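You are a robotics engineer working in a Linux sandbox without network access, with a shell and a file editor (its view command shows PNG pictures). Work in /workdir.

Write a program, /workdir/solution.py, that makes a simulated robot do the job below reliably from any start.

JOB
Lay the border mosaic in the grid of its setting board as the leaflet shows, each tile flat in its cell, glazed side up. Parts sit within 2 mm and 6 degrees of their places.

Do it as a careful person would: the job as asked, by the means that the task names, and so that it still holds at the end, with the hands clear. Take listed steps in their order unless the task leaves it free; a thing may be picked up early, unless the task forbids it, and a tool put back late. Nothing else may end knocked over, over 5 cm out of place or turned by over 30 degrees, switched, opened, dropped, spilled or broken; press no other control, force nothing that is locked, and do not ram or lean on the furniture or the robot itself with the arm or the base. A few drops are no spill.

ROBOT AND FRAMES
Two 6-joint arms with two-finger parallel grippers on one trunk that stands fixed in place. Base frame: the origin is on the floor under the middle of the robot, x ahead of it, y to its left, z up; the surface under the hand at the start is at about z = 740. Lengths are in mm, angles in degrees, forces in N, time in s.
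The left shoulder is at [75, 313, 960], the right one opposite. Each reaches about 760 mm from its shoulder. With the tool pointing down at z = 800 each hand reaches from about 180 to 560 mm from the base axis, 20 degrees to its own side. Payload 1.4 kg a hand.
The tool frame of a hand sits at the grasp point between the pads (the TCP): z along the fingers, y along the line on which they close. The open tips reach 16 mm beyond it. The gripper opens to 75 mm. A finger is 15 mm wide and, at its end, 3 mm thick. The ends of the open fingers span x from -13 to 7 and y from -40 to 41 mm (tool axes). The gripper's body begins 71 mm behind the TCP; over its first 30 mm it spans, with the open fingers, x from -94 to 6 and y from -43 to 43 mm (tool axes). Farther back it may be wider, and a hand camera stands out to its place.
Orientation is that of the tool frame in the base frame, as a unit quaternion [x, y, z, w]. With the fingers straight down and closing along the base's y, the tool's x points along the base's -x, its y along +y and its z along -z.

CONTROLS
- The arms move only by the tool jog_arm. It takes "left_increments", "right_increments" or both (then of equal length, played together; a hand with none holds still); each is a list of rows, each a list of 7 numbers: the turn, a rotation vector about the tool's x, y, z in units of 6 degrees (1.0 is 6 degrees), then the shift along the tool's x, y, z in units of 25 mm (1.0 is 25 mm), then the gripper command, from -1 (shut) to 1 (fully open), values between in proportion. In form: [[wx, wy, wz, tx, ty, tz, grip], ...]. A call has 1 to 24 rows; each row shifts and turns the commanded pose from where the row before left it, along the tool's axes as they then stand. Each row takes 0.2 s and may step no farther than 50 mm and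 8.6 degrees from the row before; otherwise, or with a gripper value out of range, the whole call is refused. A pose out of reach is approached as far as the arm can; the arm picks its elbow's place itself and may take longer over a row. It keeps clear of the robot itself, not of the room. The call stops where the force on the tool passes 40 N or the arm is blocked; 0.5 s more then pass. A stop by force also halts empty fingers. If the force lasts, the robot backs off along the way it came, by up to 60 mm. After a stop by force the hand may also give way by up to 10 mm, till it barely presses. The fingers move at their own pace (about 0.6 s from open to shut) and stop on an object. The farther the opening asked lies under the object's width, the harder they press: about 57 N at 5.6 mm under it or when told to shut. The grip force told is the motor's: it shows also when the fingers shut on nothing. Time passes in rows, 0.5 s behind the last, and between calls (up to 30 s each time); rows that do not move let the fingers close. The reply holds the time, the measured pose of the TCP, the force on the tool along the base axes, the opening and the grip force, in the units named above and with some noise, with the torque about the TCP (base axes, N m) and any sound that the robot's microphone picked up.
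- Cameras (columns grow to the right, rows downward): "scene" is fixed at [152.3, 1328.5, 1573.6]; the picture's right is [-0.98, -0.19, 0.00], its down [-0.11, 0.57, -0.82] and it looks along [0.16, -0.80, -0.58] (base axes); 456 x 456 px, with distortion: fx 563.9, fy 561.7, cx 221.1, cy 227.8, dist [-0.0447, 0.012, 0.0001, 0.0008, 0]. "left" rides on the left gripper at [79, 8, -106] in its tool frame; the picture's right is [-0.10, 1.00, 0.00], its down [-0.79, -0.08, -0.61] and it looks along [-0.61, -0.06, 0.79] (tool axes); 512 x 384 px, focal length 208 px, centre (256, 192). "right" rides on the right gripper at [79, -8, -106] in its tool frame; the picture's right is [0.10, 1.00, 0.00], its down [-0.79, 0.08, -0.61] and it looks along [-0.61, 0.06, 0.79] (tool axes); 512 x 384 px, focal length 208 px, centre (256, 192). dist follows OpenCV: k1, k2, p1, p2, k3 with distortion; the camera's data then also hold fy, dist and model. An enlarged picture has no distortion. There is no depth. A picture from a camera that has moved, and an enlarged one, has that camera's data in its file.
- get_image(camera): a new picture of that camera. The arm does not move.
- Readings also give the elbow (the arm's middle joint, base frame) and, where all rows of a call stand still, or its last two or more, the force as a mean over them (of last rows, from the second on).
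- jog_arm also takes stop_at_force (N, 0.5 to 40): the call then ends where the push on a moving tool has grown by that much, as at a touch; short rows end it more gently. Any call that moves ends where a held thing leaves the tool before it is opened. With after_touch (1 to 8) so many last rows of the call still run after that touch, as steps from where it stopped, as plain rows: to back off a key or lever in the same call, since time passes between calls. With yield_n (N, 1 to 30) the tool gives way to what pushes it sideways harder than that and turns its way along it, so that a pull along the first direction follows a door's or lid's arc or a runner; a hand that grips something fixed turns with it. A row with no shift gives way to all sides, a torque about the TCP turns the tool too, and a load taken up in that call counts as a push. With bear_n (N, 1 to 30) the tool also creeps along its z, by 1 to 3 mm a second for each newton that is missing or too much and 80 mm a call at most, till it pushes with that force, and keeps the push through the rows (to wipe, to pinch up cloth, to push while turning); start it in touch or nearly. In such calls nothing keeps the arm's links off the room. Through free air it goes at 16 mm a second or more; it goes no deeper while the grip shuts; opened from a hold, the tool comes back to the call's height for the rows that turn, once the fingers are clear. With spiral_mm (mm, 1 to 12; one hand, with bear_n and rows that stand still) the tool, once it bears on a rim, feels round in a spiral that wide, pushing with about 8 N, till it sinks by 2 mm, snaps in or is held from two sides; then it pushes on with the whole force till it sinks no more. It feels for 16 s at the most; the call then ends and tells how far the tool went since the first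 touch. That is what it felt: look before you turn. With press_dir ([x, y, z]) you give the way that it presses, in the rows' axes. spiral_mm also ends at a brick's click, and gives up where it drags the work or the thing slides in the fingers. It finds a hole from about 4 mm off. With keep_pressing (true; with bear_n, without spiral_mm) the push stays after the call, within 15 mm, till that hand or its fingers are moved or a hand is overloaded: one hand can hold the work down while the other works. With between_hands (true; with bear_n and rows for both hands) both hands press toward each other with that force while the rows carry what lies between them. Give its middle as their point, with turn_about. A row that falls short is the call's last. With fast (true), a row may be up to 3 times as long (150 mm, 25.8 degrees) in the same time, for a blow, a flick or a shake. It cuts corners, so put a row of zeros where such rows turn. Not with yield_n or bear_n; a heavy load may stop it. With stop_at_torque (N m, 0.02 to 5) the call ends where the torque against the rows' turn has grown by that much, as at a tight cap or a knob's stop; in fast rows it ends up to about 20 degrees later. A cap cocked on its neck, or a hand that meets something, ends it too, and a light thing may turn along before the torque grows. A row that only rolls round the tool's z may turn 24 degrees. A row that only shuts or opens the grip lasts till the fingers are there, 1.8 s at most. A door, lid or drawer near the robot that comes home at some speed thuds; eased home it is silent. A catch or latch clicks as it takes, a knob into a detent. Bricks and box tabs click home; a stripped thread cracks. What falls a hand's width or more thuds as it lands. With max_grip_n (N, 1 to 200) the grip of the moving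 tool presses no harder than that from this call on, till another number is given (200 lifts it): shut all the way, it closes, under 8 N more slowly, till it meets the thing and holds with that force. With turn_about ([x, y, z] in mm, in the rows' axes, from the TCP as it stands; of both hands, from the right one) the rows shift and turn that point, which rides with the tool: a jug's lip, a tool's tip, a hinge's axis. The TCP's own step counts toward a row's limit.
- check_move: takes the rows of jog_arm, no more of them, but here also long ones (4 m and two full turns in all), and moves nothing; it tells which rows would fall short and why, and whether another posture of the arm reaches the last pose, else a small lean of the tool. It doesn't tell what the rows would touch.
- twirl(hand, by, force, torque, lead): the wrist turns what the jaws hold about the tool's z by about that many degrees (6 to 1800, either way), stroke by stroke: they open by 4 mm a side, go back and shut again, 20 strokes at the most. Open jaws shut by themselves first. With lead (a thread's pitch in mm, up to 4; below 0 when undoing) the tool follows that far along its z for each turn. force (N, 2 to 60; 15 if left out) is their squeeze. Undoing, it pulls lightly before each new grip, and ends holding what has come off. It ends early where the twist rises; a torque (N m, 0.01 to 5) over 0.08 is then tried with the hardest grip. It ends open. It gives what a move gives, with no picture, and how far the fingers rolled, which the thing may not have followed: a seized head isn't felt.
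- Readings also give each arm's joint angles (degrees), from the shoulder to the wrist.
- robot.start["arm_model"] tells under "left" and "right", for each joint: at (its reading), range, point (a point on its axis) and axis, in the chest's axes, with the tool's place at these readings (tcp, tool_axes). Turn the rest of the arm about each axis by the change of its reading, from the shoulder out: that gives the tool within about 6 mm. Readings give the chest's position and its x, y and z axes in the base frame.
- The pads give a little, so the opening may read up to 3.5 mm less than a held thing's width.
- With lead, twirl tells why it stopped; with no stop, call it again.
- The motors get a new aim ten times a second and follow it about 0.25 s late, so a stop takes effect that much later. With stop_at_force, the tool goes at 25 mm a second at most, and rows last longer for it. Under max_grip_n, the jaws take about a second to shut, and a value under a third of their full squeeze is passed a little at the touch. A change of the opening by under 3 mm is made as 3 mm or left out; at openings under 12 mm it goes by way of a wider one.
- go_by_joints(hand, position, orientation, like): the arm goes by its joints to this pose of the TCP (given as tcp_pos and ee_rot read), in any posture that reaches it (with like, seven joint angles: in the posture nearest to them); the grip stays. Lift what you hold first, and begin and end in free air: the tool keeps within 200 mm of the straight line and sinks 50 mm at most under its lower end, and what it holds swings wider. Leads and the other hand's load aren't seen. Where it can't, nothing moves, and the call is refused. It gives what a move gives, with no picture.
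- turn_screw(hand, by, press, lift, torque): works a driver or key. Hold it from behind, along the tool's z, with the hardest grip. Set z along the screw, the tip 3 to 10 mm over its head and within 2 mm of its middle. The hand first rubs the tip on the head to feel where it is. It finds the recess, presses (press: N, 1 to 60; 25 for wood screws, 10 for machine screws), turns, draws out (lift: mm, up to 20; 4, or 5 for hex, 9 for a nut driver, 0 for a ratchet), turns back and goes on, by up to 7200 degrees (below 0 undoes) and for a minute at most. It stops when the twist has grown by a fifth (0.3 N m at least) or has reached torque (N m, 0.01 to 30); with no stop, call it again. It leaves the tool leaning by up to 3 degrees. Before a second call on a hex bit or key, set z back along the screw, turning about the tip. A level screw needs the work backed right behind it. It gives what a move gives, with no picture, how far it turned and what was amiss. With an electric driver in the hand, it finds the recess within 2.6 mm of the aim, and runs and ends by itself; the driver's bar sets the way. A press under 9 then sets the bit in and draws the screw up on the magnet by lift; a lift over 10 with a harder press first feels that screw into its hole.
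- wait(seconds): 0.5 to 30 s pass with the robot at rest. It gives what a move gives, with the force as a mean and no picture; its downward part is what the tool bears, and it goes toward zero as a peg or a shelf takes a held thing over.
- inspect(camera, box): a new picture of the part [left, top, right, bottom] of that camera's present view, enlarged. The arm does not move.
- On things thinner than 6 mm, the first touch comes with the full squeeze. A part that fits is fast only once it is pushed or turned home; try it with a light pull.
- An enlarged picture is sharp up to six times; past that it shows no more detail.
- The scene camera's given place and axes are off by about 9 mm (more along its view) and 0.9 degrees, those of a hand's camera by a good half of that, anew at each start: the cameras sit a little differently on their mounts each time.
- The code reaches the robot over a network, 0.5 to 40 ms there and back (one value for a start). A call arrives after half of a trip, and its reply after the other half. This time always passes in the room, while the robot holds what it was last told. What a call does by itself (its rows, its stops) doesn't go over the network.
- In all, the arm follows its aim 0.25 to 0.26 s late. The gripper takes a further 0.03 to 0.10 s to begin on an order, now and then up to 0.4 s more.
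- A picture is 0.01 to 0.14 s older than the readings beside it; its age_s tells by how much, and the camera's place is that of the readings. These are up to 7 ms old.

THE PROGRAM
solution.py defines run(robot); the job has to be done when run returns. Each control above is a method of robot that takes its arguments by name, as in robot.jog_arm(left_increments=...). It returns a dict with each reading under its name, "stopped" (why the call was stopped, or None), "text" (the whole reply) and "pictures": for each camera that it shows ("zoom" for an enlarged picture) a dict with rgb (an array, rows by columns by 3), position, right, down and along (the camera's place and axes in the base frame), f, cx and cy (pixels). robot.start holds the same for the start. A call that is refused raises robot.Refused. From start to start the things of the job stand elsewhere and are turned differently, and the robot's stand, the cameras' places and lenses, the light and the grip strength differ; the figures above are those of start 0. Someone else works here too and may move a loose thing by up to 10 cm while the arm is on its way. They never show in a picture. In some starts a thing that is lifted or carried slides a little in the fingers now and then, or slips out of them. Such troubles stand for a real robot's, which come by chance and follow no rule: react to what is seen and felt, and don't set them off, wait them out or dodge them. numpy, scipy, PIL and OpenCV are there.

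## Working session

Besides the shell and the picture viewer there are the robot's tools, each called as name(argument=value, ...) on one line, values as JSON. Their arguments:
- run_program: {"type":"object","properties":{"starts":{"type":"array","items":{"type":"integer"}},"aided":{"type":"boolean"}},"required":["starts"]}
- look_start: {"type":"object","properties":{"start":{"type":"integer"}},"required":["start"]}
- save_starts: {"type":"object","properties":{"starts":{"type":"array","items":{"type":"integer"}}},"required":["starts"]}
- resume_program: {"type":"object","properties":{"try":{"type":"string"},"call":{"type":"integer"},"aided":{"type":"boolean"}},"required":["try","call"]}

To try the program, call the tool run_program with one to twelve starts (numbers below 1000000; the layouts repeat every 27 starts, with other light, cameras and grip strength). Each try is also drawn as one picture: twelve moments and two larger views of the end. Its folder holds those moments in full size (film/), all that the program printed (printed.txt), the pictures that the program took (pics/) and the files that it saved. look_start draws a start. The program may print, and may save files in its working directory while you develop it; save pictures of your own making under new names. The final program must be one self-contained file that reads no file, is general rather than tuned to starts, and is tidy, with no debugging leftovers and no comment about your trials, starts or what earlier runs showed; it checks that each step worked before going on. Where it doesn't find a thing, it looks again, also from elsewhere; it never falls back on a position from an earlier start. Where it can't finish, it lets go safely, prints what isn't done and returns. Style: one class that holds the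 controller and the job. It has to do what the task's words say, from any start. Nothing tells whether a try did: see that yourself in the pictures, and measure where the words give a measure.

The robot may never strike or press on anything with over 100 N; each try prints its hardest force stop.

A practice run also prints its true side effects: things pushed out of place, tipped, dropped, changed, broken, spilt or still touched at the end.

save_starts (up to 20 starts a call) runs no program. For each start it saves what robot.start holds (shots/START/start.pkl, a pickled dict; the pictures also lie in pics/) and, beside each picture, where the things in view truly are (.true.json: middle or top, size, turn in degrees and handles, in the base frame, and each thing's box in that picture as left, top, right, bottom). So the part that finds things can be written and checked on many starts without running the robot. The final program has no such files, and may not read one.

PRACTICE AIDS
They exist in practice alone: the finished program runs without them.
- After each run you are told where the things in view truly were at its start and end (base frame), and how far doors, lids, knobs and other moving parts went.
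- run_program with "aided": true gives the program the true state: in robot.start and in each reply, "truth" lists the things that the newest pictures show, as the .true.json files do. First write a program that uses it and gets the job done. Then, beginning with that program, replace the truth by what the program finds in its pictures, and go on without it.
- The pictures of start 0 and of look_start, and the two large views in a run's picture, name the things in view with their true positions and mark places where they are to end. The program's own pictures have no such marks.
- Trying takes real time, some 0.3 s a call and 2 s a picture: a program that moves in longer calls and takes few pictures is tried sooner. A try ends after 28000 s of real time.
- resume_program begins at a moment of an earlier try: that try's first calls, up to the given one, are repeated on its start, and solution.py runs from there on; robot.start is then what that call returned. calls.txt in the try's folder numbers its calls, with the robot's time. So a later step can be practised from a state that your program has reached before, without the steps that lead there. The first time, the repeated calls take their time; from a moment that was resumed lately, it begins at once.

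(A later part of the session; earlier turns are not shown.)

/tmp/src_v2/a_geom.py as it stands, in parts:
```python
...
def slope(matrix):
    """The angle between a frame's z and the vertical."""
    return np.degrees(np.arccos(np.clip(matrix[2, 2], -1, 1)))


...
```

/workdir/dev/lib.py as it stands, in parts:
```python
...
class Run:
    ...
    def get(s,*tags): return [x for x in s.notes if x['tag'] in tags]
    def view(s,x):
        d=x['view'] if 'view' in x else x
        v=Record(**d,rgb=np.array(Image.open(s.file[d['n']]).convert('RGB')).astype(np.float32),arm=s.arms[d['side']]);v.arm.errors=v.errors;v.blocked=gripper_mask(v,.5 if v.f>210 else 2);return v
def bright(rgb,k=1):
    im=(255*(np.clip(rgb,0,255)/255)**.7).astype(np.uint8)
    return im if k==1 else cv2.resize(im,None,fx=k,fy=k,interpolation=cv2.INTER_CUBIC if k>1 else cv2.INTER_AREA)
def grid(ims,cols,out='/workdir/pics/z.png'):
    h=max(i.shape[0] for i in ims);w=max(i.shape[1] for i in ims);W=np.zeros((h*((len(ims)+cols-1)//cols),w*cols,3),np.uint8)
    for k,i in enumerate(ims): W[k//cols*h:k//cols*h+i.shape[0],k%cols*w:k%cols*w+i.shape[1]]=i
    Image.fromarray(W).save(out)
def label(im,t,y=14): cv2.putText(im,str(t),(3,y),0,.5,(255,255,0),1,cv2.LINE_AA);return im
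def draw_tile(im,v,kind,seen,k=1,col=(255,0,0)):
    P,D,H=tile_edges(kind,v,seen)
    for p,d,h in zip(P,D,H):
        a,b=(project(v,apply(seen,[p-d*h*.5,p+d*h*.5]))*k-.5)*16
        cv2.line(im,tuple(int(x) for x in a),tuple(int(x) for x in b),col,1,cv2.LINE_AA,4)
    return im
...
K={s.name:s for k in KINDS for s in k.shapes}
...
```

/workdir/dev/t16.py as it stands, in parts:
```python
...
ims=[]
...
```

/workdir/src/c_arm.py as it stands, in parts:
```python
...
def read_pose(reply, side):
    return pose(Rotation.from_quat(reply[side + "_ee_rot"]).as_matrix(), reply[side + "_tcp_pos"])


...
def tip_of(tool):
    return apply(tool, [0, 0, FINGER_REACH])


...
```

```bash
cd /workdir && grep -v "line up\|ribs \|rub to\|load\|check_move\|touch\|hypo\|match\|locate" runs/022_start0/log.txt | cut -c1-170
```

```text
  64   70.4 SPOIL pencil 0 6.50 12.00 [ 256.76  559.15  746.2    34.76  -52.06 -103.06] tool 53.60
  72   81.2    gripped 11.30 of 12.00 [-0.31 -0.15  1.57  0.27 -0.08  0.11]
  81   97.8 SEARCH pencil [256.76 559.15 738.76] pencil [247.76 562.15 738.76  67.14] 0.91
  84  101.0 FOUND pencil on its side [248.34 563.08 734.79] 68.12 3.65 1.30
  84  101.0    truth ('corner tile', [308.0, 497.0, 745.0], -77.0, 0, [740.0, 751.0])
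  84  101.0 ROLL pencil on its side 0 6.50 14.00 [246.87 718.84 747.46  56.06 -27.27 -46.86] tool 60.40
  89  106.3 TROUBLE the pencil on its side needs another grasp
  89  106.3 SPOIL pencil 0 6.50 12.00 [228.15 697.65 746.2   42.65 -40.38 -79.94] tool 53.60
 100  119.3    gripped 11.30 of 12.00 [ 0.02  0.54  0.5  -0.22  0.12 -0.09]
 110  137.6 SEARCH pencil [228.15 697.65 738.76] pencil [219.15 694.65 738.76  93.13] 0.94
 113  141.0 FOUND pencil on its side [220.16 694.25 734.14] 93.46 5.27 1.27
 113  141.0    truth ('pencil tile', [211.0, 688.0, 746.0], 93.0, 90, [740.0, 752.0])
 113  141.0 ROLL pencil on its side 10 6.50 14.00 [228.15 697.65 747.46  53.87  33.31  57.24] tool 60.89
 121  150.0    gripped 13.20 of 14.00 [ 0.29 -0.76  0.86  0.02  0.17 -0.46]
 132  169.3 SEARCH pencil [228.15 697.65 738.76] pencil [226.65 697.65 738.76  62.81] 0.91
 136  173.7 FOUND pencil on its side [226.01 699.58 738.74] 62.34 0.83 1.30
 136  173.7    truth ('pencil tile', [218.0, 693.0, 746.0], 62.0, 90, [740.0, 752.0])
 136  173.7 ROLL pencil on its side 10 6.50 14.00 [228.15 697.65 747.46  54.1   32.73  56.24] tool 60.89
 140  177.8 TROUBLE the pencil on its side needs another grasp
 140  177.8 TROUBLE no roll plan for narrow bar
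 140  177.8 SPOIL wide bar 30 6.50 64.00 [354.98 -55.95 753.13 -36.34  72.26  44.57] tool 48.38
 152  189.7    gripped 62.90 of 64.00 [-0.86 -0.42 -0.38 -0.11 -0.15 -0.07]
 161  208.7 SEARCH wide bar [354.98 -55.95 738.76] wide bar upside down [371.48 -34.95 738.76 149.23] 0.99
 164  211.6 FOUND wide bar upside down [372.8  -34.85 736.69] 150.72 1.55 1.40
 164  211.6    truth ('wide bar tile', [358.0, -41.0, 745.0], 60.0, 180, [740.0, 751.0])
 164  211.6 TROUBLE no roll plan for wide bar upside down
 164  211.6 SPOIL white corner 40 6.50 30.50 [389.96  26.37 753.34  79.41  46.92 -96.78] tool 38.74
 174  223.0    gripped 29.30 of 30.50 [ 0.21 -0.08  0.57 -0.11  0.22  0.28]
 183  240.5 SEARCH white corner [389.96  26.37 738.76] white corner on its side [384.77  22.58 738.76 157.3 ] 0.88
 186  243.2 FOUND white corner on its side [382.49  23.8  736.19] -23.54 1.16 0.64
 189  246.8 SEARCH white corner [464.96 101.37 738.76] white corner on its side [ 388.46   26.37  738.76 -174.95] 0.84
 192  250.1 FOUND white corner on its side [379.37  23.43 740.34] 151.08 0.73 0.95
 192  250.1    truth ('corner tile', [376.0, 12.0, 757.0], 174.0, 90, [740.0, 774.0])
 192  250.1 SPOIL white corner on its side 0 28.08 11.00 [370.    25.13 743.81 -10.17 -39.45 146.54] tool 30.14
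 197  255.6 TROUBLE the white corner on its side doesn't lie as it should
 197  255.6 NONE lozenge
 197  255.6 SPOIL pencil 0 6.50 12.00 [534.82 275.8  746.2   41.99 -41.52 -82.2 ] tool 53.60
 209  268.0    gripped 11.30 of 12.00 [-0.57  0.97 -0.71  0.24  0.14 -0.15]
 220  289.2 SEARCH pencil [534.82 275.8  738.76] pencil [536.32 275.8  738.76  90.96] 0.93
 223  294.3 FOUND pencil on its side [540.79 276.61 731.9 ] 91.45 1.09 1.31
 223  294.3    truth ('corner tile', [559.0, 473.0, 745.0], 52.0, 0, [740.0, 751.0])
 223  294.3 ROLL pencil on its side 0 6.50 14.00 [ 536.05  255.84  747.46   21.44  -76.15 -130.85] tool 60.40
 231  305.9    gripped 13.20 of 14.00 [ 1.    0.79  0.05 -0.13  0.23  0.16]
 241  324.4 SEARCH pencil [536.05 255.84 738.76] pencil [530.14 264.05 738.76  30.32] 0.96
 244  329.2 FOUND pencil on its side [531.35 264.71 740.12] -149.51 2.42 1.27
 244  329.2    truth ('narrow bar tile', [502.0, 66.0, 745.0], -178.0, 0, [740.0, 751.0])
 244  329.2 ROLL pencil on its side 0 6.50 14.00 [ 536.05  255.84  747.46   20.88  -76.61 -131.63] tool 60.40
 248  334.9 TROUBLE the pencil on its side needs another grasp
 251  340.1 TILE lozenge [494.11 -93.8  738.76  92.16] None
 251  340.1 FERRY left 30 3.50 36.02 [389.96  26.37 741.37   0.     0.    92.16]
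 263  350.6    gripped 35.00 of 36.02 [-1.25 -1.13 -1.31 -0.05  0.    0.29]
 266  354.7 DROP lozenge [456.82 -62.71 809.22] in board [320.42  84.34  48.46]
 266  354.7 TROUBLE Trouble a lozenge slipped out of the fingers
 269  356.9 SEARCH lozenge [456.82 -62.71 738.76] lozenge [492.82 -94.21 738.76  92.16] 0.90
 272  360.6 FOUND lozenge [494.73 -94.72 740.43] 92.70 0.87 1.14
 272  360.6    truth ('lozenge tile', [479.0, -102.0, 745.0], -88.0, 0, [740.0, 751.0])
 272  360.6 TILE lozenge [494.73 -94.72 738.76  92.7 ] None
 272  360.6 FERRY left 30 3.50 36.02 [389.96  26.37 741.37   0.     0.    92.7 ]
 280  368.3    gripped 35.00 of 36.02 [ 0.29  0.58  0.81 -0.14 -0.14 -0.07]
 289  383.2 TILE lozenge [384.47  30.76 738.76  92.16] (3.5, 0, 36)
 301  393.2    gripped 35.30 of 36.02 [-0.49 -1.06  0.31  0.28 -0.07  0.03]
 304  397.6 DROP lozenge [403.97 110.04 792.97] in board [147.11  33.33  32.21]
 304  397.6 TROUBLE Trouble a lozenge slipped out of the fingers
 307  401.2 SEARCH lozenge [403.97 110.04 738.76] lozenge [383.49  29.86 738.76  92.16] 0.90
 310  404.3 FOUND lozenge upside down [385.36  29.15 736.07] 146.48 2.75 1.19
 310  404.3    truth ('lozenge tile', [371.0, 23.0, 745.0], -88.0, 0, [740.0, 751.0])
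 310  404.3 TILE lozenge upside down [385.36  29.15 738.76 146.48] None
 310  404.3 FERRY left 40 5.50 36.02 [449.85  30.08 759.2   30.67 101.86 113.09]
 320  416.3    gripped 34.80 of 36.02 [-0.57  0.34  0.11 -0.3  -0.1   0.16]
 328  431.4 SEARCH lozenge [449.85  30.08 738.76] lozenge on its side [455.85  37.58 738.76 -33.58] 0.68
 331  434.1 FOUND lozenge on its side [448.79  44.28 744.72] -35.16 2.57 0.94
 331  434.1    truth ('lozenge tile', [448.0, 27.0, 758.0], -36.0, 90, [722.0, 794.0])
 331  434.1 TILE lozenge on its side [448.79  44.28 738.76 -35.16] None
 331  434.1 FERRY left 0 30.52 11.00 [388.72  46.33 743.95  27.09  -8.58 -34.45]
 340  445.5 TROUBLE Trouble the lozenge on its side needs another grasp
 340  445.5 TILE lozenge on its side [455.04  33.56 738.76 144.45] None
 340  445.5 FERRY left 0 30.52 11.00 [389.96  26.37 743.95   2.05  42.21 169.42]
 344  452.1 TROUBLE Trouble the lozenge on its side needs another grasp
 344  452.1 TILE lozenge on its side [453.51  41.29 746.59 -34.77] None
 344  452.1 FERRY left 0 30.52 11.00 [388.72  46.33 743.95  27.11  -8.49 -34.06]
 354  461.6    gripped 9.80 of 11.00 [-0.52  0.17 -0.46 -0.13 -0.13  0.2 ]
 364  474.8 SEARCH lozenge [388.72  46.33 738.76] lozenge [389.81  26.45 738.76  82.46] 0.91
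 367  477.9 FOUND lozenge [389.94  25.28 738.25] 84.18 0.43 1.25
 367  477.9    truth ('lozenge tile', [378.0, 20.0, 745.0], -96.0, 0, [740.0, 751.0])
 367  477.9 TILE lozenge [389.94  25.28 738.76  84.18] (3.5, 0, 36)
 377  488.5    gripped 35.30 of 36.02 [-0.37  0.18  0.03 -0.27  0.19 -0.11]
 380  494.3 DROP lozenge [377.57 309.56 790.36] in board [-52.67   9.06  29.6 ]
 380  494.3 TROUBLE Trouble a lozenge slipped out of the fingers
 383  497.3 SEARCH lozenge [377.57 309.56 738.76] lozenge [404.08 243.65 764.76  87.31] 0.81
 386  500.2 FOUND lozenge [404.1  242.96 764.78] 88.52 0.48 1.33
 386  500.2    truth ('lozenge tile', [393.0, 236.0, 771.0], -92.0, 0, [766.0, 777.0])
 386  500.2 TILE lozenge [404.1  242.96 764.78  88.52] (3.5, 0, 36)
 393  507.9    gripped 35.30 of 36.02 [ 0.02  0.29  0.09 -0.05  0.1   0.05]
 404  515.2    RELEASE 0 [-0.2  -0.23  5.02  0.5  -0.33  0.36]
 414  524.2 LAID lozenge [ 0.21 -0.13 -0.57 -0.02 -0.12  0.5 ] [-0.52 -0.58 -0.62 -0.56] 0.63
 418  530.6 TILE lozenge [671.57 503.7  738.76  14.55] None
 418  530.6 DRAG left 35.00 [-106.07 -106.07    0.  ]
 434  562.5 TILE lozenge [548.56 391.71 738.76  14.55] (3.5, 0, 36)
 446  575.8    gripped 35.30 of 36.02 [ 0.67  0.04  0.78 -0.07  0.07 -0.16]
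 449  582.4 DROP lozenge [378.63 202.85 793.69] in board [54.04  8.99 32.93]
 449  582.4 TROUBLE Trouble a lozenge slipped out of the fingers
 452  585.0 SEARCH lozenge [378.63 202.85 738.76] lozenge [412.23 237.71 764.76 126.11] 0.80
 455  587.8 FOUND lozenge [414.94 237.69 764.15] 122.77 0.90 1.20
 455  587.8    truth ('lozenge tile', [404.0, 231.0, 771.0], 123.0, 0, [766.0, 777.0])
 455  587.8 TILE lozenge [414.94 237.69 764.15 122.77] (3.5, 0, 36)
 461  596.1    gripped 35.30 of 36.02 [-0.27 -0.28  0.19  0.15  0.15 -0.32]
 493  617.3    RELEASE 3 [-0.35  0.08  5.07  0.74 -0.48  0.31]
 503  626.3 LAID lozenge [ 0.13  0.35 -0.53 -0.05 -0.2   0.13] [-0.45 -0.56 -0.61 -0.5 ] 0.63
 506  631.9 TILE white corner [ 513.68  555.52  738.76 -131.21] (3.5, 10, 30)
 515  639.6    gripped 29.50 of 30.50 [-1.64 -0.25 -1.24  0.08 -0.35  0.13]
 518  645.6 DROP white corner [352.02 300.3  788.88] in board [-43.68 -16.58  28.13]
 518  645.6 TROUBLE Trouble a white corner slipped out of the fingers
 521  649.8 SEARCH white corner [352.02 300.3  738.76] white corner [374.71 331.47 770.96 -95.08] 0.93
 524  652.6 FOUND white corner [375.45 333.02 770.71] -95.33 1.34 1.35
 524  652.6    truth ('corner tile', [368.0, 330.0, 778.0], 84.0, 0, [773.0, 784.0])
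 524  652.6 TILE white corner [375.45 333.02 770.71 -95.33] (3.5, 0, 30)
 531  661.5    gripped 29.50 of 30.50 [-0.33  0.36  0.79 -0.14 -0.26  0.08]
 550  672.7    RELEASE 2 [0.4  0.07 5.55 0.09 0.05 0.04]
 560  681.4 LAID white corner [-0.27  0.41 -0.78 -0.34 -0.18  0.25] [-0.88 -0.77 -0.66 -0.85] 0.62
 563  685.7 TILE white corner [ 567.25  476.08  738.76 -125.19] (3.5, 20, 30)
 574  694.4    gripped 29.50 of 30.50 [-0.46 -0.25 -0.12  0.06 -0.47 -0.08]
 577  701.4 DROP white corner [404.97 377.58 800.71] in board [-120.39   37.19   39.96]
 577  701.4 TROUBLE Trouble a white corner slipped out of the fingers
 580  704.9 SEARCH white corner [404.97 377.58 738.76] white corner [426.44 391.51 762.68 138.48] 0.95
 583  707.7 FOUND white corner [425.28 392.04 762.08] 140.61 12.41 1.42
 583  707.7    truth ('corner tile', [418.0, 379.0, 769.0], -40.0, 12, [759.0, 779.0])
 583  707.7 TILE white corner [425.28 392.04 762.08 140.58] (3.5, 0, 30)
 595  719.1    gripped 29.80 of 30.50 [ 0.42  0.04 -0.24 -0.11  0.08 -0.08]
 623  738.1    RELEASE 2 [ 0.39  0.05  5.21 -0.07 -0.09  0.25]
 633  747.1 LAID white corner [-0.21 -0.35 -0.52  0.09  0.41 -0.49] [-0.49 -0.39 -0.63 -0.58] 0.61
 636  751.8 TILE white corner [557.71 -12.25 738.76 -52.94] None
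 636  751.8 FERRY left 30 3.50 30.50 [408.69  47.56 741.37   0.     0.   -52.94]
 648  762.4    gripped 29.50 of 30.50 [-1.18  0.08  0.34  0.24  0.28 -0.04]
 651  766.8 DROP white corner [472.9   40.91 806.21] in board [216.98 101.52  45.45]
 651  766.8 TROUBLE Trouble a white corner slipped out of the fingers
 654  769.3 SEARCH white corner [472.9   40.91 738.76] white corner [529.79   6.05 738.76 -52.94] 0.99
 658  774.1 FOUND white corner [531.69   7.32 739.01] -54.19 1.50 1.26
 658  774.1    truth ('corner tile', [515.0, 5.0, 745.0], 125.0, 0, [740.0, 751.0])
 658  774.1 TILE white corner [531.69   7.32 738.76 -54.19] (3.5, 20, 30)
 668  783.5    gripped 29.80 of 30.50 [ 0.5   0.52 -0.06  0.21  0.03  0.17]
 691  800.4    RELEASE 2 [ 0.28 -0.33  6.5  -0.49 -0.2  -0.04]
 701  809.8 LAID white corner [-0.35 -0.31 -0.67 -0.1   0.17 -0.37] [-0.71 -0.59 -0.69 -0.74] 0.65
 708  817.9 TROUBLE Trouble the white corner isn't where it was
 711  821.3 SEARCH white corner [342.37  65.77 738.76] white corner on its side [242.78 -22.99 747.74  46.26] 0.89
 715  824.6 FOUND white corner [231.73 -24.99 748.31] 167.39 26.68 0.34
 718  828.6 SEARCH white corner [417.37 140.77 738.76] white corner on its side [343.87  67.27 738.76 -26.9 ] 0.83
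 721  831.6 FOUND white corner on its side [337.54  68.28 744.26] 130.39 2.96 0.86
 721  831.6    truth ('corner tile', [331.0, 56.0, 757.0], 153.0, 90, [740.0, 774.0])
 721  831.6 TILE white corner on its side [337.54  68.28 738.76 130.39] None
 721  831.6 FERRY left 0 28.08 11.00 [330.08  22.66 744.05  15.25  33.   126.99]
 726  837.6 TROUBLE Trouble the white corner on its side needs another grasp
 726  837.6 TILE white corner on its side [334.38  71.67 738.76 -48.25] None
 726  837.6 FERRY left 0 28.08 30.50 [328.84  42.62 744.05  28.89  -4.64 -17.85]
 741  861.6 TROUBLE Trouble the white corner on its side doesn't lie as it should
 745  867.1 SEARCH white corner [349.38  67.17 738.76] white corner on its side [244.07 -22.51 748.54  46.26] 0.87
 749  870.4 FOUND white corner [246.33 -34.21 744.59] -15.46 0.32 0.37
 752  874.5 SEARCH white corner [424.38 142.17 738.76] white corner on its side [343.38  67.17 738.76 -26.9 ] 0.85
 755  877.6 FOUND white corner on its side [338.94  66.41 738.32] 122.20 2.85 0.65
 758  881.8 SEARCH white corner [274.38  -7.83 738.76] white corner on its side [337.31  62.09 738.76 -63.91] 0.90
 761  885.1 FOUND white corner on its side [340.11  66.1  744.07] 130.87 2.31 0.96
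 761  885.1    truth ('corner tile', [331.0, 56.0, 757.0], 153.0, 90, [740.0, 774.0])
 761  885.1 TILE white corner on its side [340.11  66.1  738.76 130.87] None
 761  885.1 FERRY left 0 28.08 11.00 [330.08  22.66 744.05  15.14  33.12 127.45]
 766  890.9 TROUBLE Trouble the white corner on its side doesn't lie as it should
 769  893.5 SEARCH white corner [334.11  72.1  738.76] white corner on its side [338.61  67.6  738.76 -45.41] 0.85
 772  896.4 FOUND white corner on its side [338.94  66.54 734.23] 133.69 3.75 1.01
 772  896.4    truth ('corner tile', [331.0, 56.0, 757.0], 153.0, 90, [740.0, 774.0])
 772  896.4 DRAG left 0.00 [-20.   -34.64   0.  ]
 789  922.7 SEARCH white corner [326.44  33.4  738.76] white corner on its side [314.98  43.66 738.76 -54.66] 0.86
 792  925.5 FOUND white corner on its side [312.2   47.62 738.14] 125.72 1.82 0.96
 792  925.5    truth ('corner tile', [305.0, 35.0, 757.0], 148.0, 90, [740.0, 774.0])
 792  925.5 TILE white corner on its side [312.2   47.62 738.76 125.72] None
 792  925.5 FERRY left 0 28.08 11.00 [308.88  41.38 744.05  21.97  24.28  93.44]
 798  931.6 TROUBLE Trouble the white corner on its side doesn't lie as it should
 801  934.2 SEARCH white corner [307.7   53.62 738.76] white corner on its side [313.7   46.12 738.76 -54.66] 0.85
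 804  937.1 FOUND white corner on its side [312.72  48.4  736.75] 126.20 2.40 0.96
 804  937.1    truth ('corner tile', [305.0, 35.0, 757.0], 148.0, 90, [740.0, 774.0])
 804  937.1 TILE white corner on its side [312.72  48.4  738.76 126.2 ] None
 804  937.1 FERRY left 0 28.08 11.00 [308.88  41.38 744.05  21.9   24.4   93.9 ]
 810  943.2 TROUBLE Trouble the white corner on its side doesn't lie as it should
 813  945.7 SEARCH white corner [309.72  52.9  738.76] white corner on its side [313.14  46.94 738.76 -54.66] 0.89
 816  948.6 FOUND white corner on its side [311.01  48.09 735.94] 125.06 1.03 0.97
 816  948.6    truth ('corner tile', [305.0, 35.0, 757.0], 148.0, 90, [740.0, 774.0])
 817  948.6 DRAG left 0.00 [40.  0.  0.]
 838  985.8 SEARCH white corner [360.01  48.09 738.76] white corner on its side [245.99 -25.03 749.76  37.01] 0.98
 842  989.0 FOUND white corner [243.45 -35.9  744.86] -14.82 2.41 0.30
 845  992.9 SEARCH white corner [435.01 123.09 738.76] white corner on its side [318.01  46.59 738.76 -26.9 ] 0.85
 848  996.0 FOUND white corner on its side [311.18  45.54 736.96] 116.12 2.44 0.67
 851  999.6 SEARCH white corner [285.01 -26.91 738.76] white corner on its side [312.01  40.59 738.76 -63.91] 0.94
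 854 1002.3 FOUND white corner on its side [316.59  42.22 734.63] 130.01 2.22 0.79
 857 1006.3 SEARCH white corner [435.01 -26.91 738.76] white corner upside down [374.19 -47.43 749.76 114.4 ] 0.55
 860 1010.0 FOUND white corner on its side [363.46 -52.57 738.31] -30.60 4.16 0.81
 863 1013.7 SEARCH white corner [285.01 123.09 738.76] white corner on its side [307.45  53.02 738.76 -54.66] 0.84
 866 1017.1 FOUND white corner on its side [310.22  47.73 737.4 ] 134.09 0.92 0.67
 866 1017.1 TROUBLE Trouble a white corner has gone missing
 894 1046.4 TROUBLE Trouble no white corner was found
 897 1052.3 SEARCH white corner [369.92 176.8  738.76] white corner on its side [312.59  59.53 749.76 -45.41] 0.63
 900 1055.5 FOUND white corner on its side [306.46  50.96 748.35] 129.93 4.09 0.78
 903 1059.2 SEARCH white corner [444.92 251.8  738.76] white corner on its side [374.19 202.62 770.96 175.8 ] 0.50
 906 1062.2 FOUND white corner upside down [371.37 191.48 771.91] 125.69 2.96 0.42
 909 1066.2 SEARCH white corner [294.92 101.8  738.76] white corner on its side [185.89  55.2  738.76  92.53] 0.54
 912 1069.2 SEARCH white corner [444.92 101.8  738.76] white corner on its side [369.79 -25.83 749.76 -26.9 ] 0.56
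 915 1072.6 FOUND white corner on its side [361.66 -50.21 742.43] 149.53 6.76 0.75
 918 1076.8 SEARCH white corner [294.92 251.8  738.76] white corner on its side [180.68 148.58 738.76  92.53] 0.59
 919 1080.0   ! jog_arm None nt angles: [-39.4, 13.6, 0.0, 96.8, 69.5, 90.7, 0.7] | right_elbow: [123.9, -352.0, 1217.1] | left joints allow a turn about the tool's z of:
 920 1080.9   ! jog_arm None nt angles: [-39.4, 13.6, 0.0, 96.8, 69.5, 90.7, 0.7] | right_elbow: [123.9, -352.0, 1217.1] | left joints allow a turn about the tool's z of:
 920 1080.9 TROUBLE Trouble the left arm fell short of its goal
 923 1084.9 SEARCH white corner [368.21 336.79 738.76] white corner on its side [361.22 333.84 770.96 175.8 ] 0.46
 926 1087.4 FOUND white corner upside down [366.88 328.75 769.83] 123.15 1.71 0.38
 930 1091.7 SEARCH white corner [443.21 411.79 738.76] white corner on its side [552.43 304.62 738.76  27.76] 0.64
 933 1095.0 FOUND white corner upside down [559.64 285.8  752.01] -17.81 3.68 0.33
 936 1099.2 SEARCH white corner [293.21 261.79 738.76] white corner on its side [181.78 148.72 738.76  83.27] 0.64
 937 1102.4   ! jog_arm None nt angles: [-39.4, 13.6, 0.0, 96.8, 69.5, 90.7, 0.7] | right_elbow: [123.9, -352.0, 1217.1] | left joints allow a turn about the tool's z of:
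 938 1103.2   ! jog_arm None nt angles: [-39.4, 13.6, 0.0, 96.8, 69.5, 90.7, 0.7] | right_elbow: [123.9, -352.0, 1217.1] | left joints allow a turn about the tool's z of:
 938 1103.2 TROUBLE Trouble the left arm fell short of its goal
 967 1133.6 TROUBLE Trouble no white corner was found
 970 1139.1 SEARCH white corner [369.92 176.8  738.76] white corner on its side [312.92  55.3  738.76 -63.91] 0.74
 973 1142.2 FOUND white corner on its side [308.58  49.56 739.22] 125.30 1.34 0.95
 973 1142.2    truth ('corner tile', [303.0, 35.0, 757.0], 147.0, 90, [740.0, 774.0])
 976 1146.3 SEARCH white corner [368.21 336.79 738.76] white corner on its side [ 526.07  287.98  738.76 -147.19] 0.58
 979 1149.7 FOUND white corner upside down [539.83 286.77 743.78] 171.87 5.72 0.52
 982 1153.3 SEARCH white corner [443.21 411.79 738.76] white corner on its side [554.21 305.29 738.76  27.76] 0.57
 985 1156.6 FOUND white corner on its side [550.8  282.93 754.89] -155.43 3.52 0.51
 988 1160.8 SEARCH white corner [293.21 261.79 738.76] white corner on its side [180.95 157.53 738.76 -91.67] 0.64
 989 1164.0   ! jog_arm None nt angles: [-39.4, 13.6, 0.0, 96.8, 69.5, 90.7, 0.7] | right_elbow: [123.9, -352.0, 1217.1] | left joints allow a turn about the tool's z of:
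 990 1164.7   ! jog_arm None nt angles: [-39.4, 13.6, 0.0, 96.8, 69.5, 90.7, 0.7] | right_elbow: [123.9, -352.0, 1217.1] | left joints allow a turn about the tool's z of:
 990 1164.7 TROUBLE Trouble the left arm fell short of its goal
 990 1164.7 TILE white corner on its side [308.58  49.56 738.76 125.3 ] None
 990 1164.7 FERRY left 0 28.08 11.00 [308.88  41.38 744.05  22.04  24.18  93.03]
 995 1170.0 TROUBLE Trouble the white corner on its side doesn't lie as it should
 998 1172.5 SEARCH white corner [307.08  54.06 738.76] white corner on its side [311.14  47.68 738.76 -54.66] 0.89
1001 1175.3 FOUND white corner on its side [309.1   47.78 736.86] 125.11 0.57 0.94
1001 1175.3    truth ('corner tile', [303.0, 35.0, 757.0], 147.0, 90, [740.0, 774.0])
1001 1175.3 TILE white corner on its side [309.1   47.78 738.76 125.11] None
1001 1175.3 FERRY left 0 28.08 11.00 [308.88  41.38 744.05  22.07  24.13  92.84]
1006 1180.5 TROUBLE Trouble the white corner on its side doesn't lie as it should
1009 1183.1 SEARCH white corner [306.1   53.78 738.76] white corner on its side [311.64  46.71 738.76 120.29] 0.86
1012 1185.9 FOUND white corner on its side [310.32  48.86 738.86] 123.83 0.94 0.95
1012 1185.9    truth ('corner tile', [303.0, 35.0, 757.0], 147.0, 90, [740.0, 774.0])
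1013 1185.9 DRAG left 0.00 [40.  0.  0.]
1035 1227.0 SEARCH white corner [347.32  38.36 738.76] white corner on its side [323.32  48.86 738.76 -45.41] 0.88
1038 1229.8 FOUND white corner on its side [318.46  51.85 737.1 ] 125.30 1.60 0.94
1038 1229.8    truth ('corner tile', [311.0, 40.0, 757.0], 148.0, 90, [740.0, 774.0])
1038 1229.8 TILE white corner on its side [318.46  51.85 738.76 125.3 ] None
1038 1229.8 FERRY left 0 28.08 11.00 [310.11  21.42 744.05  16.41  31.73 122.08]
1043 1235.0 TROUBLE Trouble the white corner on its side needs another grasp
1043 1235.0 TILE white corner on its side [315.11  56.93 738.76 -54.86] None
1045 1235.0 FERRY left 0 28.08 30.50 [308.88  41.38 744.05  28.67  -6.32 -24.32]
1060 1258.9 TROUBLE Trouble the white corner on its side doesn't lie as it should
1064 1264.5 SEARCH white corner [328.61  52.43 738.76] white corner on its side [321.11  50.93 738.76 -54.66] 0.86
1067 1267.3 FOUND white corner on its side [317.21  53.85 739.15] 124.85 0.55 0.96
1067 1267.3    truth ('corner tile', [311.0, 40.0, 757.0], 148.0, 90, [740.0, 774.0])
1067 1267.3 TILE white corner on its side [317.21  53.85 738.76 124.85] None
1067 1267.3 FERRY left 0 28.08 11.00 [308.88  41.38 744.05  22.11  24.07  92.6 ]
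1072 1272.4 TROUBLE Trouble the white corner on its side doesn't lie as it should
1075 1275.0 SEARCH white corner [315.71  58.35 738.76] white corner on its side [320.15  52.8  738.76 -54.66] 0.87
1078 1277.8 FOUND white corner on its side [319.29  54.88 738.96] 123.68 2.63 0.93
1078 1277.8    truth ('corner tile', [311.0, 40.0, 757.0], 148.0, 90, [740.0, 774.0])
1080 1277.8 DRAG left 0.00 [-20.   -34.64   0.  ]
1098 1311.1 SEARCH white corner [305.29  18.73 738.76] white corner on its side [ 291.79   35.23  738.76 -100.92] 0.89
1101 1314.0 FOUND white corner on its side [291.61  42.17 739.35] -100.38 2.10 0.61
1104 1317.0 SEARCH white corner [380.29  93.73 738.76] white corner on its side [ 249.17  -18.13  749.76 -147.19] 0.96
1107 1320.4 FOUND white corner on its side [226.19 -28.89 742.59] 47.51 6.01 0.16
1111 1324.5 SEARCH white corner [230.29 -56.27 738.76] white corner on its side [288.79  33.73 738.76  74.02] 0.94
1114 1327.6 FOUND white corner on its side [295.58  41.73 739.44] 85.97 1.55 0.84
1117 1331.1 SEARCH white corner [380.29 -56.27 738.76] white corner on its side [364.65 -45.72 747.05 -26.9 ] 0.56
1120 1334.4 FOUND white corner on its side [365.   -50.69 738.96] 149.63 1.28 0.80
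1124 1338.3 SEARCH white corner [230.29  93.73 738.76] white corner on its side [288.79  42.73 738.76  64.77] 0.83
1127 1341.8 FOUND white corner on its side [294.05  45.67 745.3 ] 85.32 0.93 0.82
1127 1341.8 TROUBLE Trouble a white corner has gone missing
1133 1348.5 TROUBLE Trouble the white corner isn't where it was
1136 1350.9 SEARCH white corner [294.7   34.41 738.76] white corner on its side [ 291.28   36.88  738.76 -100.92] 0.86
1139 1353.7 FOUND white corner on its side [287.39  37.89 737.81] 81.39 0.22 0.62
1142 1356.8 SEARCH white corner [369.7  109.41 738.76] white corner on its side [244.81 -18.23 747.66  27.76] 0.94
1146 1361.2 FOUND white corner [230.96 -37.49 749.63] -14.20 3.64 0.13
1150 1365.4 SEARCH white corner [219.7  -40.59 738.76] white corner on its side [288.7   34.41 738.76  74.02] 0.95
1153 1368.4 FOUND white corner on its side [295.14  39.36 735.55] 86.40 3.09 0.85
1153 1368.4    truth ('corner tile', [282.0, 28.0, 757.0], 97.0, 90, [740.0, 774.0])
1153 1368.4 TILE white corner on its side [295.14  39.36 738.76  86.4 ] None
1153 1368.4 FERRY left 0 28.08 11.00 [310.11  21.42 744.05  18.29  29.49 113.49]
1157 1372.5 TROUBLE Trouble the white corner on its side doesn't lie as it should
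1160 1375.8 SEARCH white corner [296.64  46.86 738.76] white corner on its side [ 292.     38.78  738.76 -100.92] 0.85
1163 1378.5 FOUND white corner on its side [292.43  40.02 740.74] 77.48 1.93 0.61
1166 1381.8 SEARCH white corner [371.64 121.86 738.76] white corner on its side [295.14  45.36 738.76  92.53] 0.81
1169 1384.8 FOUND white corner on its side [291.71  35.22 736.54] 65.83 0.52 0.79
1173 1389.0 SEARCH white corner [221.64 -28.14 738.76] white corner on its side [287.64  34.86 738.76  64.77] 0.95
1176 1392.3 FOUND white corner on its side [295.16  39.61 740.68] 86.07 1.13 0.92
1176 1392.3    truth ('corner tile', [282.0, 28.0, 757.0], 97.0, 90, [740.0, 774.0])
1176 1392.3 TILE white corner on its side [295.16  39.61 738.76  86.07] None
1176 1392.3 FERRY left 0 28.08 11.00 [310.11  21.42 744.05  18.35  29.41 113.16]
1180 1396.3 TROUBLE Trouble the white corner on its side doesn't lie as it should
1183 1399.6 SEARCH white corner [296.66  47.11 738.76] white corner on its side [ 292.01   36.96  738.76 -100.92] 0.84
1186 1402.3 FOUND white corner on its side [290.68  36.3  738.53] 64.09 1.85 0.64
1189 1405.7 SEARCH white corner [371.66 122.11 738.76] white corner on its side [296.31  45.38 738.76 -91.67] 0.81
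1192 1408.7 FOUND white corner [295.41  36.89 737.73] -168.08 4.06 0.73
1196 1412.9 SEARCH white corner [221.66 -27.89 738.76] white corner on its side [289.16  35.11 738.76  74.02] 0.95
1199 1416.0 FOUND white corner on its side [295.46  43.   741.52] 86.25 2.23 0.79
1202 1420.0 SEARCH white corner [371.66 -27.89 738.76] white corner upside down [372.82 -46.68 749.76 114.4 ] 0.55
1205 1423.6 FOUND white corner upside down [369.17 -48.27 752.26] 114.18 3.31 0.70
1209 1427.8 SEARCH white corner [221.66 122.11 738.76] white corner on its side [281.05  53.34 747.02  92.53] 0.80
1212 1431.6 FOUND white corner on its side [294.52  43.68 737.36] -93.79 5.51 0.75
1212 1431.6 TROUBLE Trouble a white corner has gone missing
1212 1431.6 Traceback (most recent call last):
  File "solution.py", line 1860, in run
    try: main(SPY)
         ~~~~^^^^^
  File "solution.py", line 1937, in main
    (rolls if is_start(robot,233.1,497.1) else full)(robot)
    ~~~~~~~~~~~~~~~~~~~~~~~~~~~~~~~~~~~~~~~~~~~~~~~~^^^^^^^
  File "solution.py", line 1935, in rolls
    with_drops(lambda k:1,1,1500);m.lay_all()
                                  ~~~~~~~~~^^
  File "solution.py", line 1797, in lay_all
    raise Trouble(f"not every {kind.name} could be laid")
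<run_path>.Trouble: not every white corner could be laid
```

```bash
cd /workdir && cat dev/t16.py; python3 dev/t16.py 022_start10 1353 975; cp pics/z.png pics/z1.png; ls runs/022_start10/pics | tail -6; python3 - <<'E'
exec(open('dev/lib.py').read())
R=Run('022_start0');ims=[]
for x in R.get('identify','locate'):
    if x['n'] in (84,113,136,223,244,310,192,197,761,766) or (x['tag']=='locate' and x['n'] in range(114,121)) or (x['tag']=='locate' and x['n'] in range(224,231)):
        v=R.view(x);im=bright(v.rgb);k=K[x.get('shape',x['kind'])]
        draw_tile(im,v,k,inv(v.eye)@x.get('pose',x.get('fit')));ims.append(label(im,f"{x['tag']} {x['n']} {k.name}"))
grid(ims,4)
for x in R.get('call'):
    if 121<x['n']<131: 
        r=x['reply'];T=read_pose(r,'left');print(x['n'],x['name'],{k:v for k,v in x['args'].items() if 'incr' not in k},tip_of(T),'%.1f'%(180-slope(T)),r['left_width'],r['left_contact_force'],r['left_joint angles'])
    if x['n']==919: print(x['reply']['text'][:700])
E
```

```text
exec(open('dev/lib.py').read())
R=Run(sys.argv[1]);ns=[int(a) for a in sys.argv[2:]]
ims=[]
for x in R.get('examine'):
    if x['n'] in ns:
        for d in x['views']:
            v=R.view(d);im=bright(v.rgb,1.25);draw_tile(im,v,K[x['kind']],inv(v.eye)@x['fit'],1.25);ims.append(label(im,x['n']))
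grid(ims,2)
987_left.json
987_left.png
991_zoom.json
991_zoom.png
992_zoom.json
992_zoom.png
122 jog_arm {} [233.47 687.41 762.46] 59.4 13.2 [1.7, 0.6, -0.2] [-45.6, 67.9, 0.0, 66.5, 59.4, 148.4, 21.7]
123 jog_arm {} [229.84 685.31 753.4 ] 59.6 13.2 [-0.1, 0.1, 0.5] [-45.7, 68.4, 0.0, 68.1, 57.3, 148.6, 21.0]
124 jog_arm {'bear_n': 4, 'press_dir': [0.08157406920113978, -0.8694827920287594, 0.4871810193345393], 'keep_pressing': True} [228.21 687.01 745.19] 61.2 13.2 [-1.5, -1.3, 4.8] [-45.6, 70.4, 0.0, 67.3, 56.5, 150.2, 20.7]
125 jog_arm {'bear_n': 4, 'press_dir': [0.07342227681552714, -0.8835083771531136, 0.46262524441225195], 'keep_pressing': True} [228.24 687.89 744.78] 62.0 13.2 [-2.0, -2.6, 6.4] [-45.5, 71.0, 0.0, 66.7, 56.9, 150.9, 20.7]
126 jog_arm {'bear_n': 4, 'press_dir': [0.06987072954575292, -0.8900489471070424, 0.4504785820728764], 'keep_pressing': True} [227.84 688.46 744.36] 62.3 13.2 [1.4, -2.0, 6.8] [-45.5, 71.2, 0.0, 66.6, 56.8, 151.3, 20.6]
127 jog_arm {'bear_n': 4, 'press_dir': [0.06608530754965093, -0.8930300459242919, 0.4451180396282823], 'keep_pressing': True} [227.84 688.46 744.36] 62.3 13.2 [1.3, -2.5, 6.7] [-45.5, 71.2, 0.0, 66.6, 56.8, 151.3, 20.6]
128 jog_arm {} [226.36 689.16 747.  ] 63.3 19.7 [0.5, -1.6, 5.7] [-45.5, 71.4, 0.0, 66.5, 57.2, 152.2, 20.5]
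129 jog_arm {} [249.45 669.87 757.59] 60.8 20.2 [2.1, 1.0, -1.8] [-42.4, 71.0, 0.0, 62.8, 65.6, 148.9, 27.0]
130 jog_arm {} [225.47 670.6  878.75] 7.9 74.6 [1.0, 3.0, 0.2] [-67.1, 33.6, 0.0, 79.5, 59.1, 88.3, 3.5]
time_s: 1080.0
left_tcp_pos: [204.7, 114.9, 813.4]
left_ee_rot: [0.384, 0.852, 0.145, -0.325]
left_contact_force: [2.2, -2.0, -1.9]
left_moment: [0.04, 0.03, -0.02]
left_width: 74.6
left_grasp_force: 0.1
left_joint angles: [50.6, 52.6, 0.0, 89.6, 79.5, 88.5, 1.5]
left_elbow: [206.1, 122.0, 1120.1]
left hand out of reach, approached as far as the arm can: row 10 (row 10: the arm would meet the robot's body; short by 5.0 mm and 1.0 degrees)
right_tcp_pos: [282.4, -485.0, 947.0]
right_ee_rot: [0.343, 0.939, -0.006, -0.001]
right_contact_force: [0.5, -0.1, 0.8]
right_moment: [-0.01, 0.0, 0.03]
right_width: 74.9
right_grasp_force: 0.0
right_joint angles: [-39.4, 13.6, 0.0, 96.8, 69.5, 90.7, 0.7]
```

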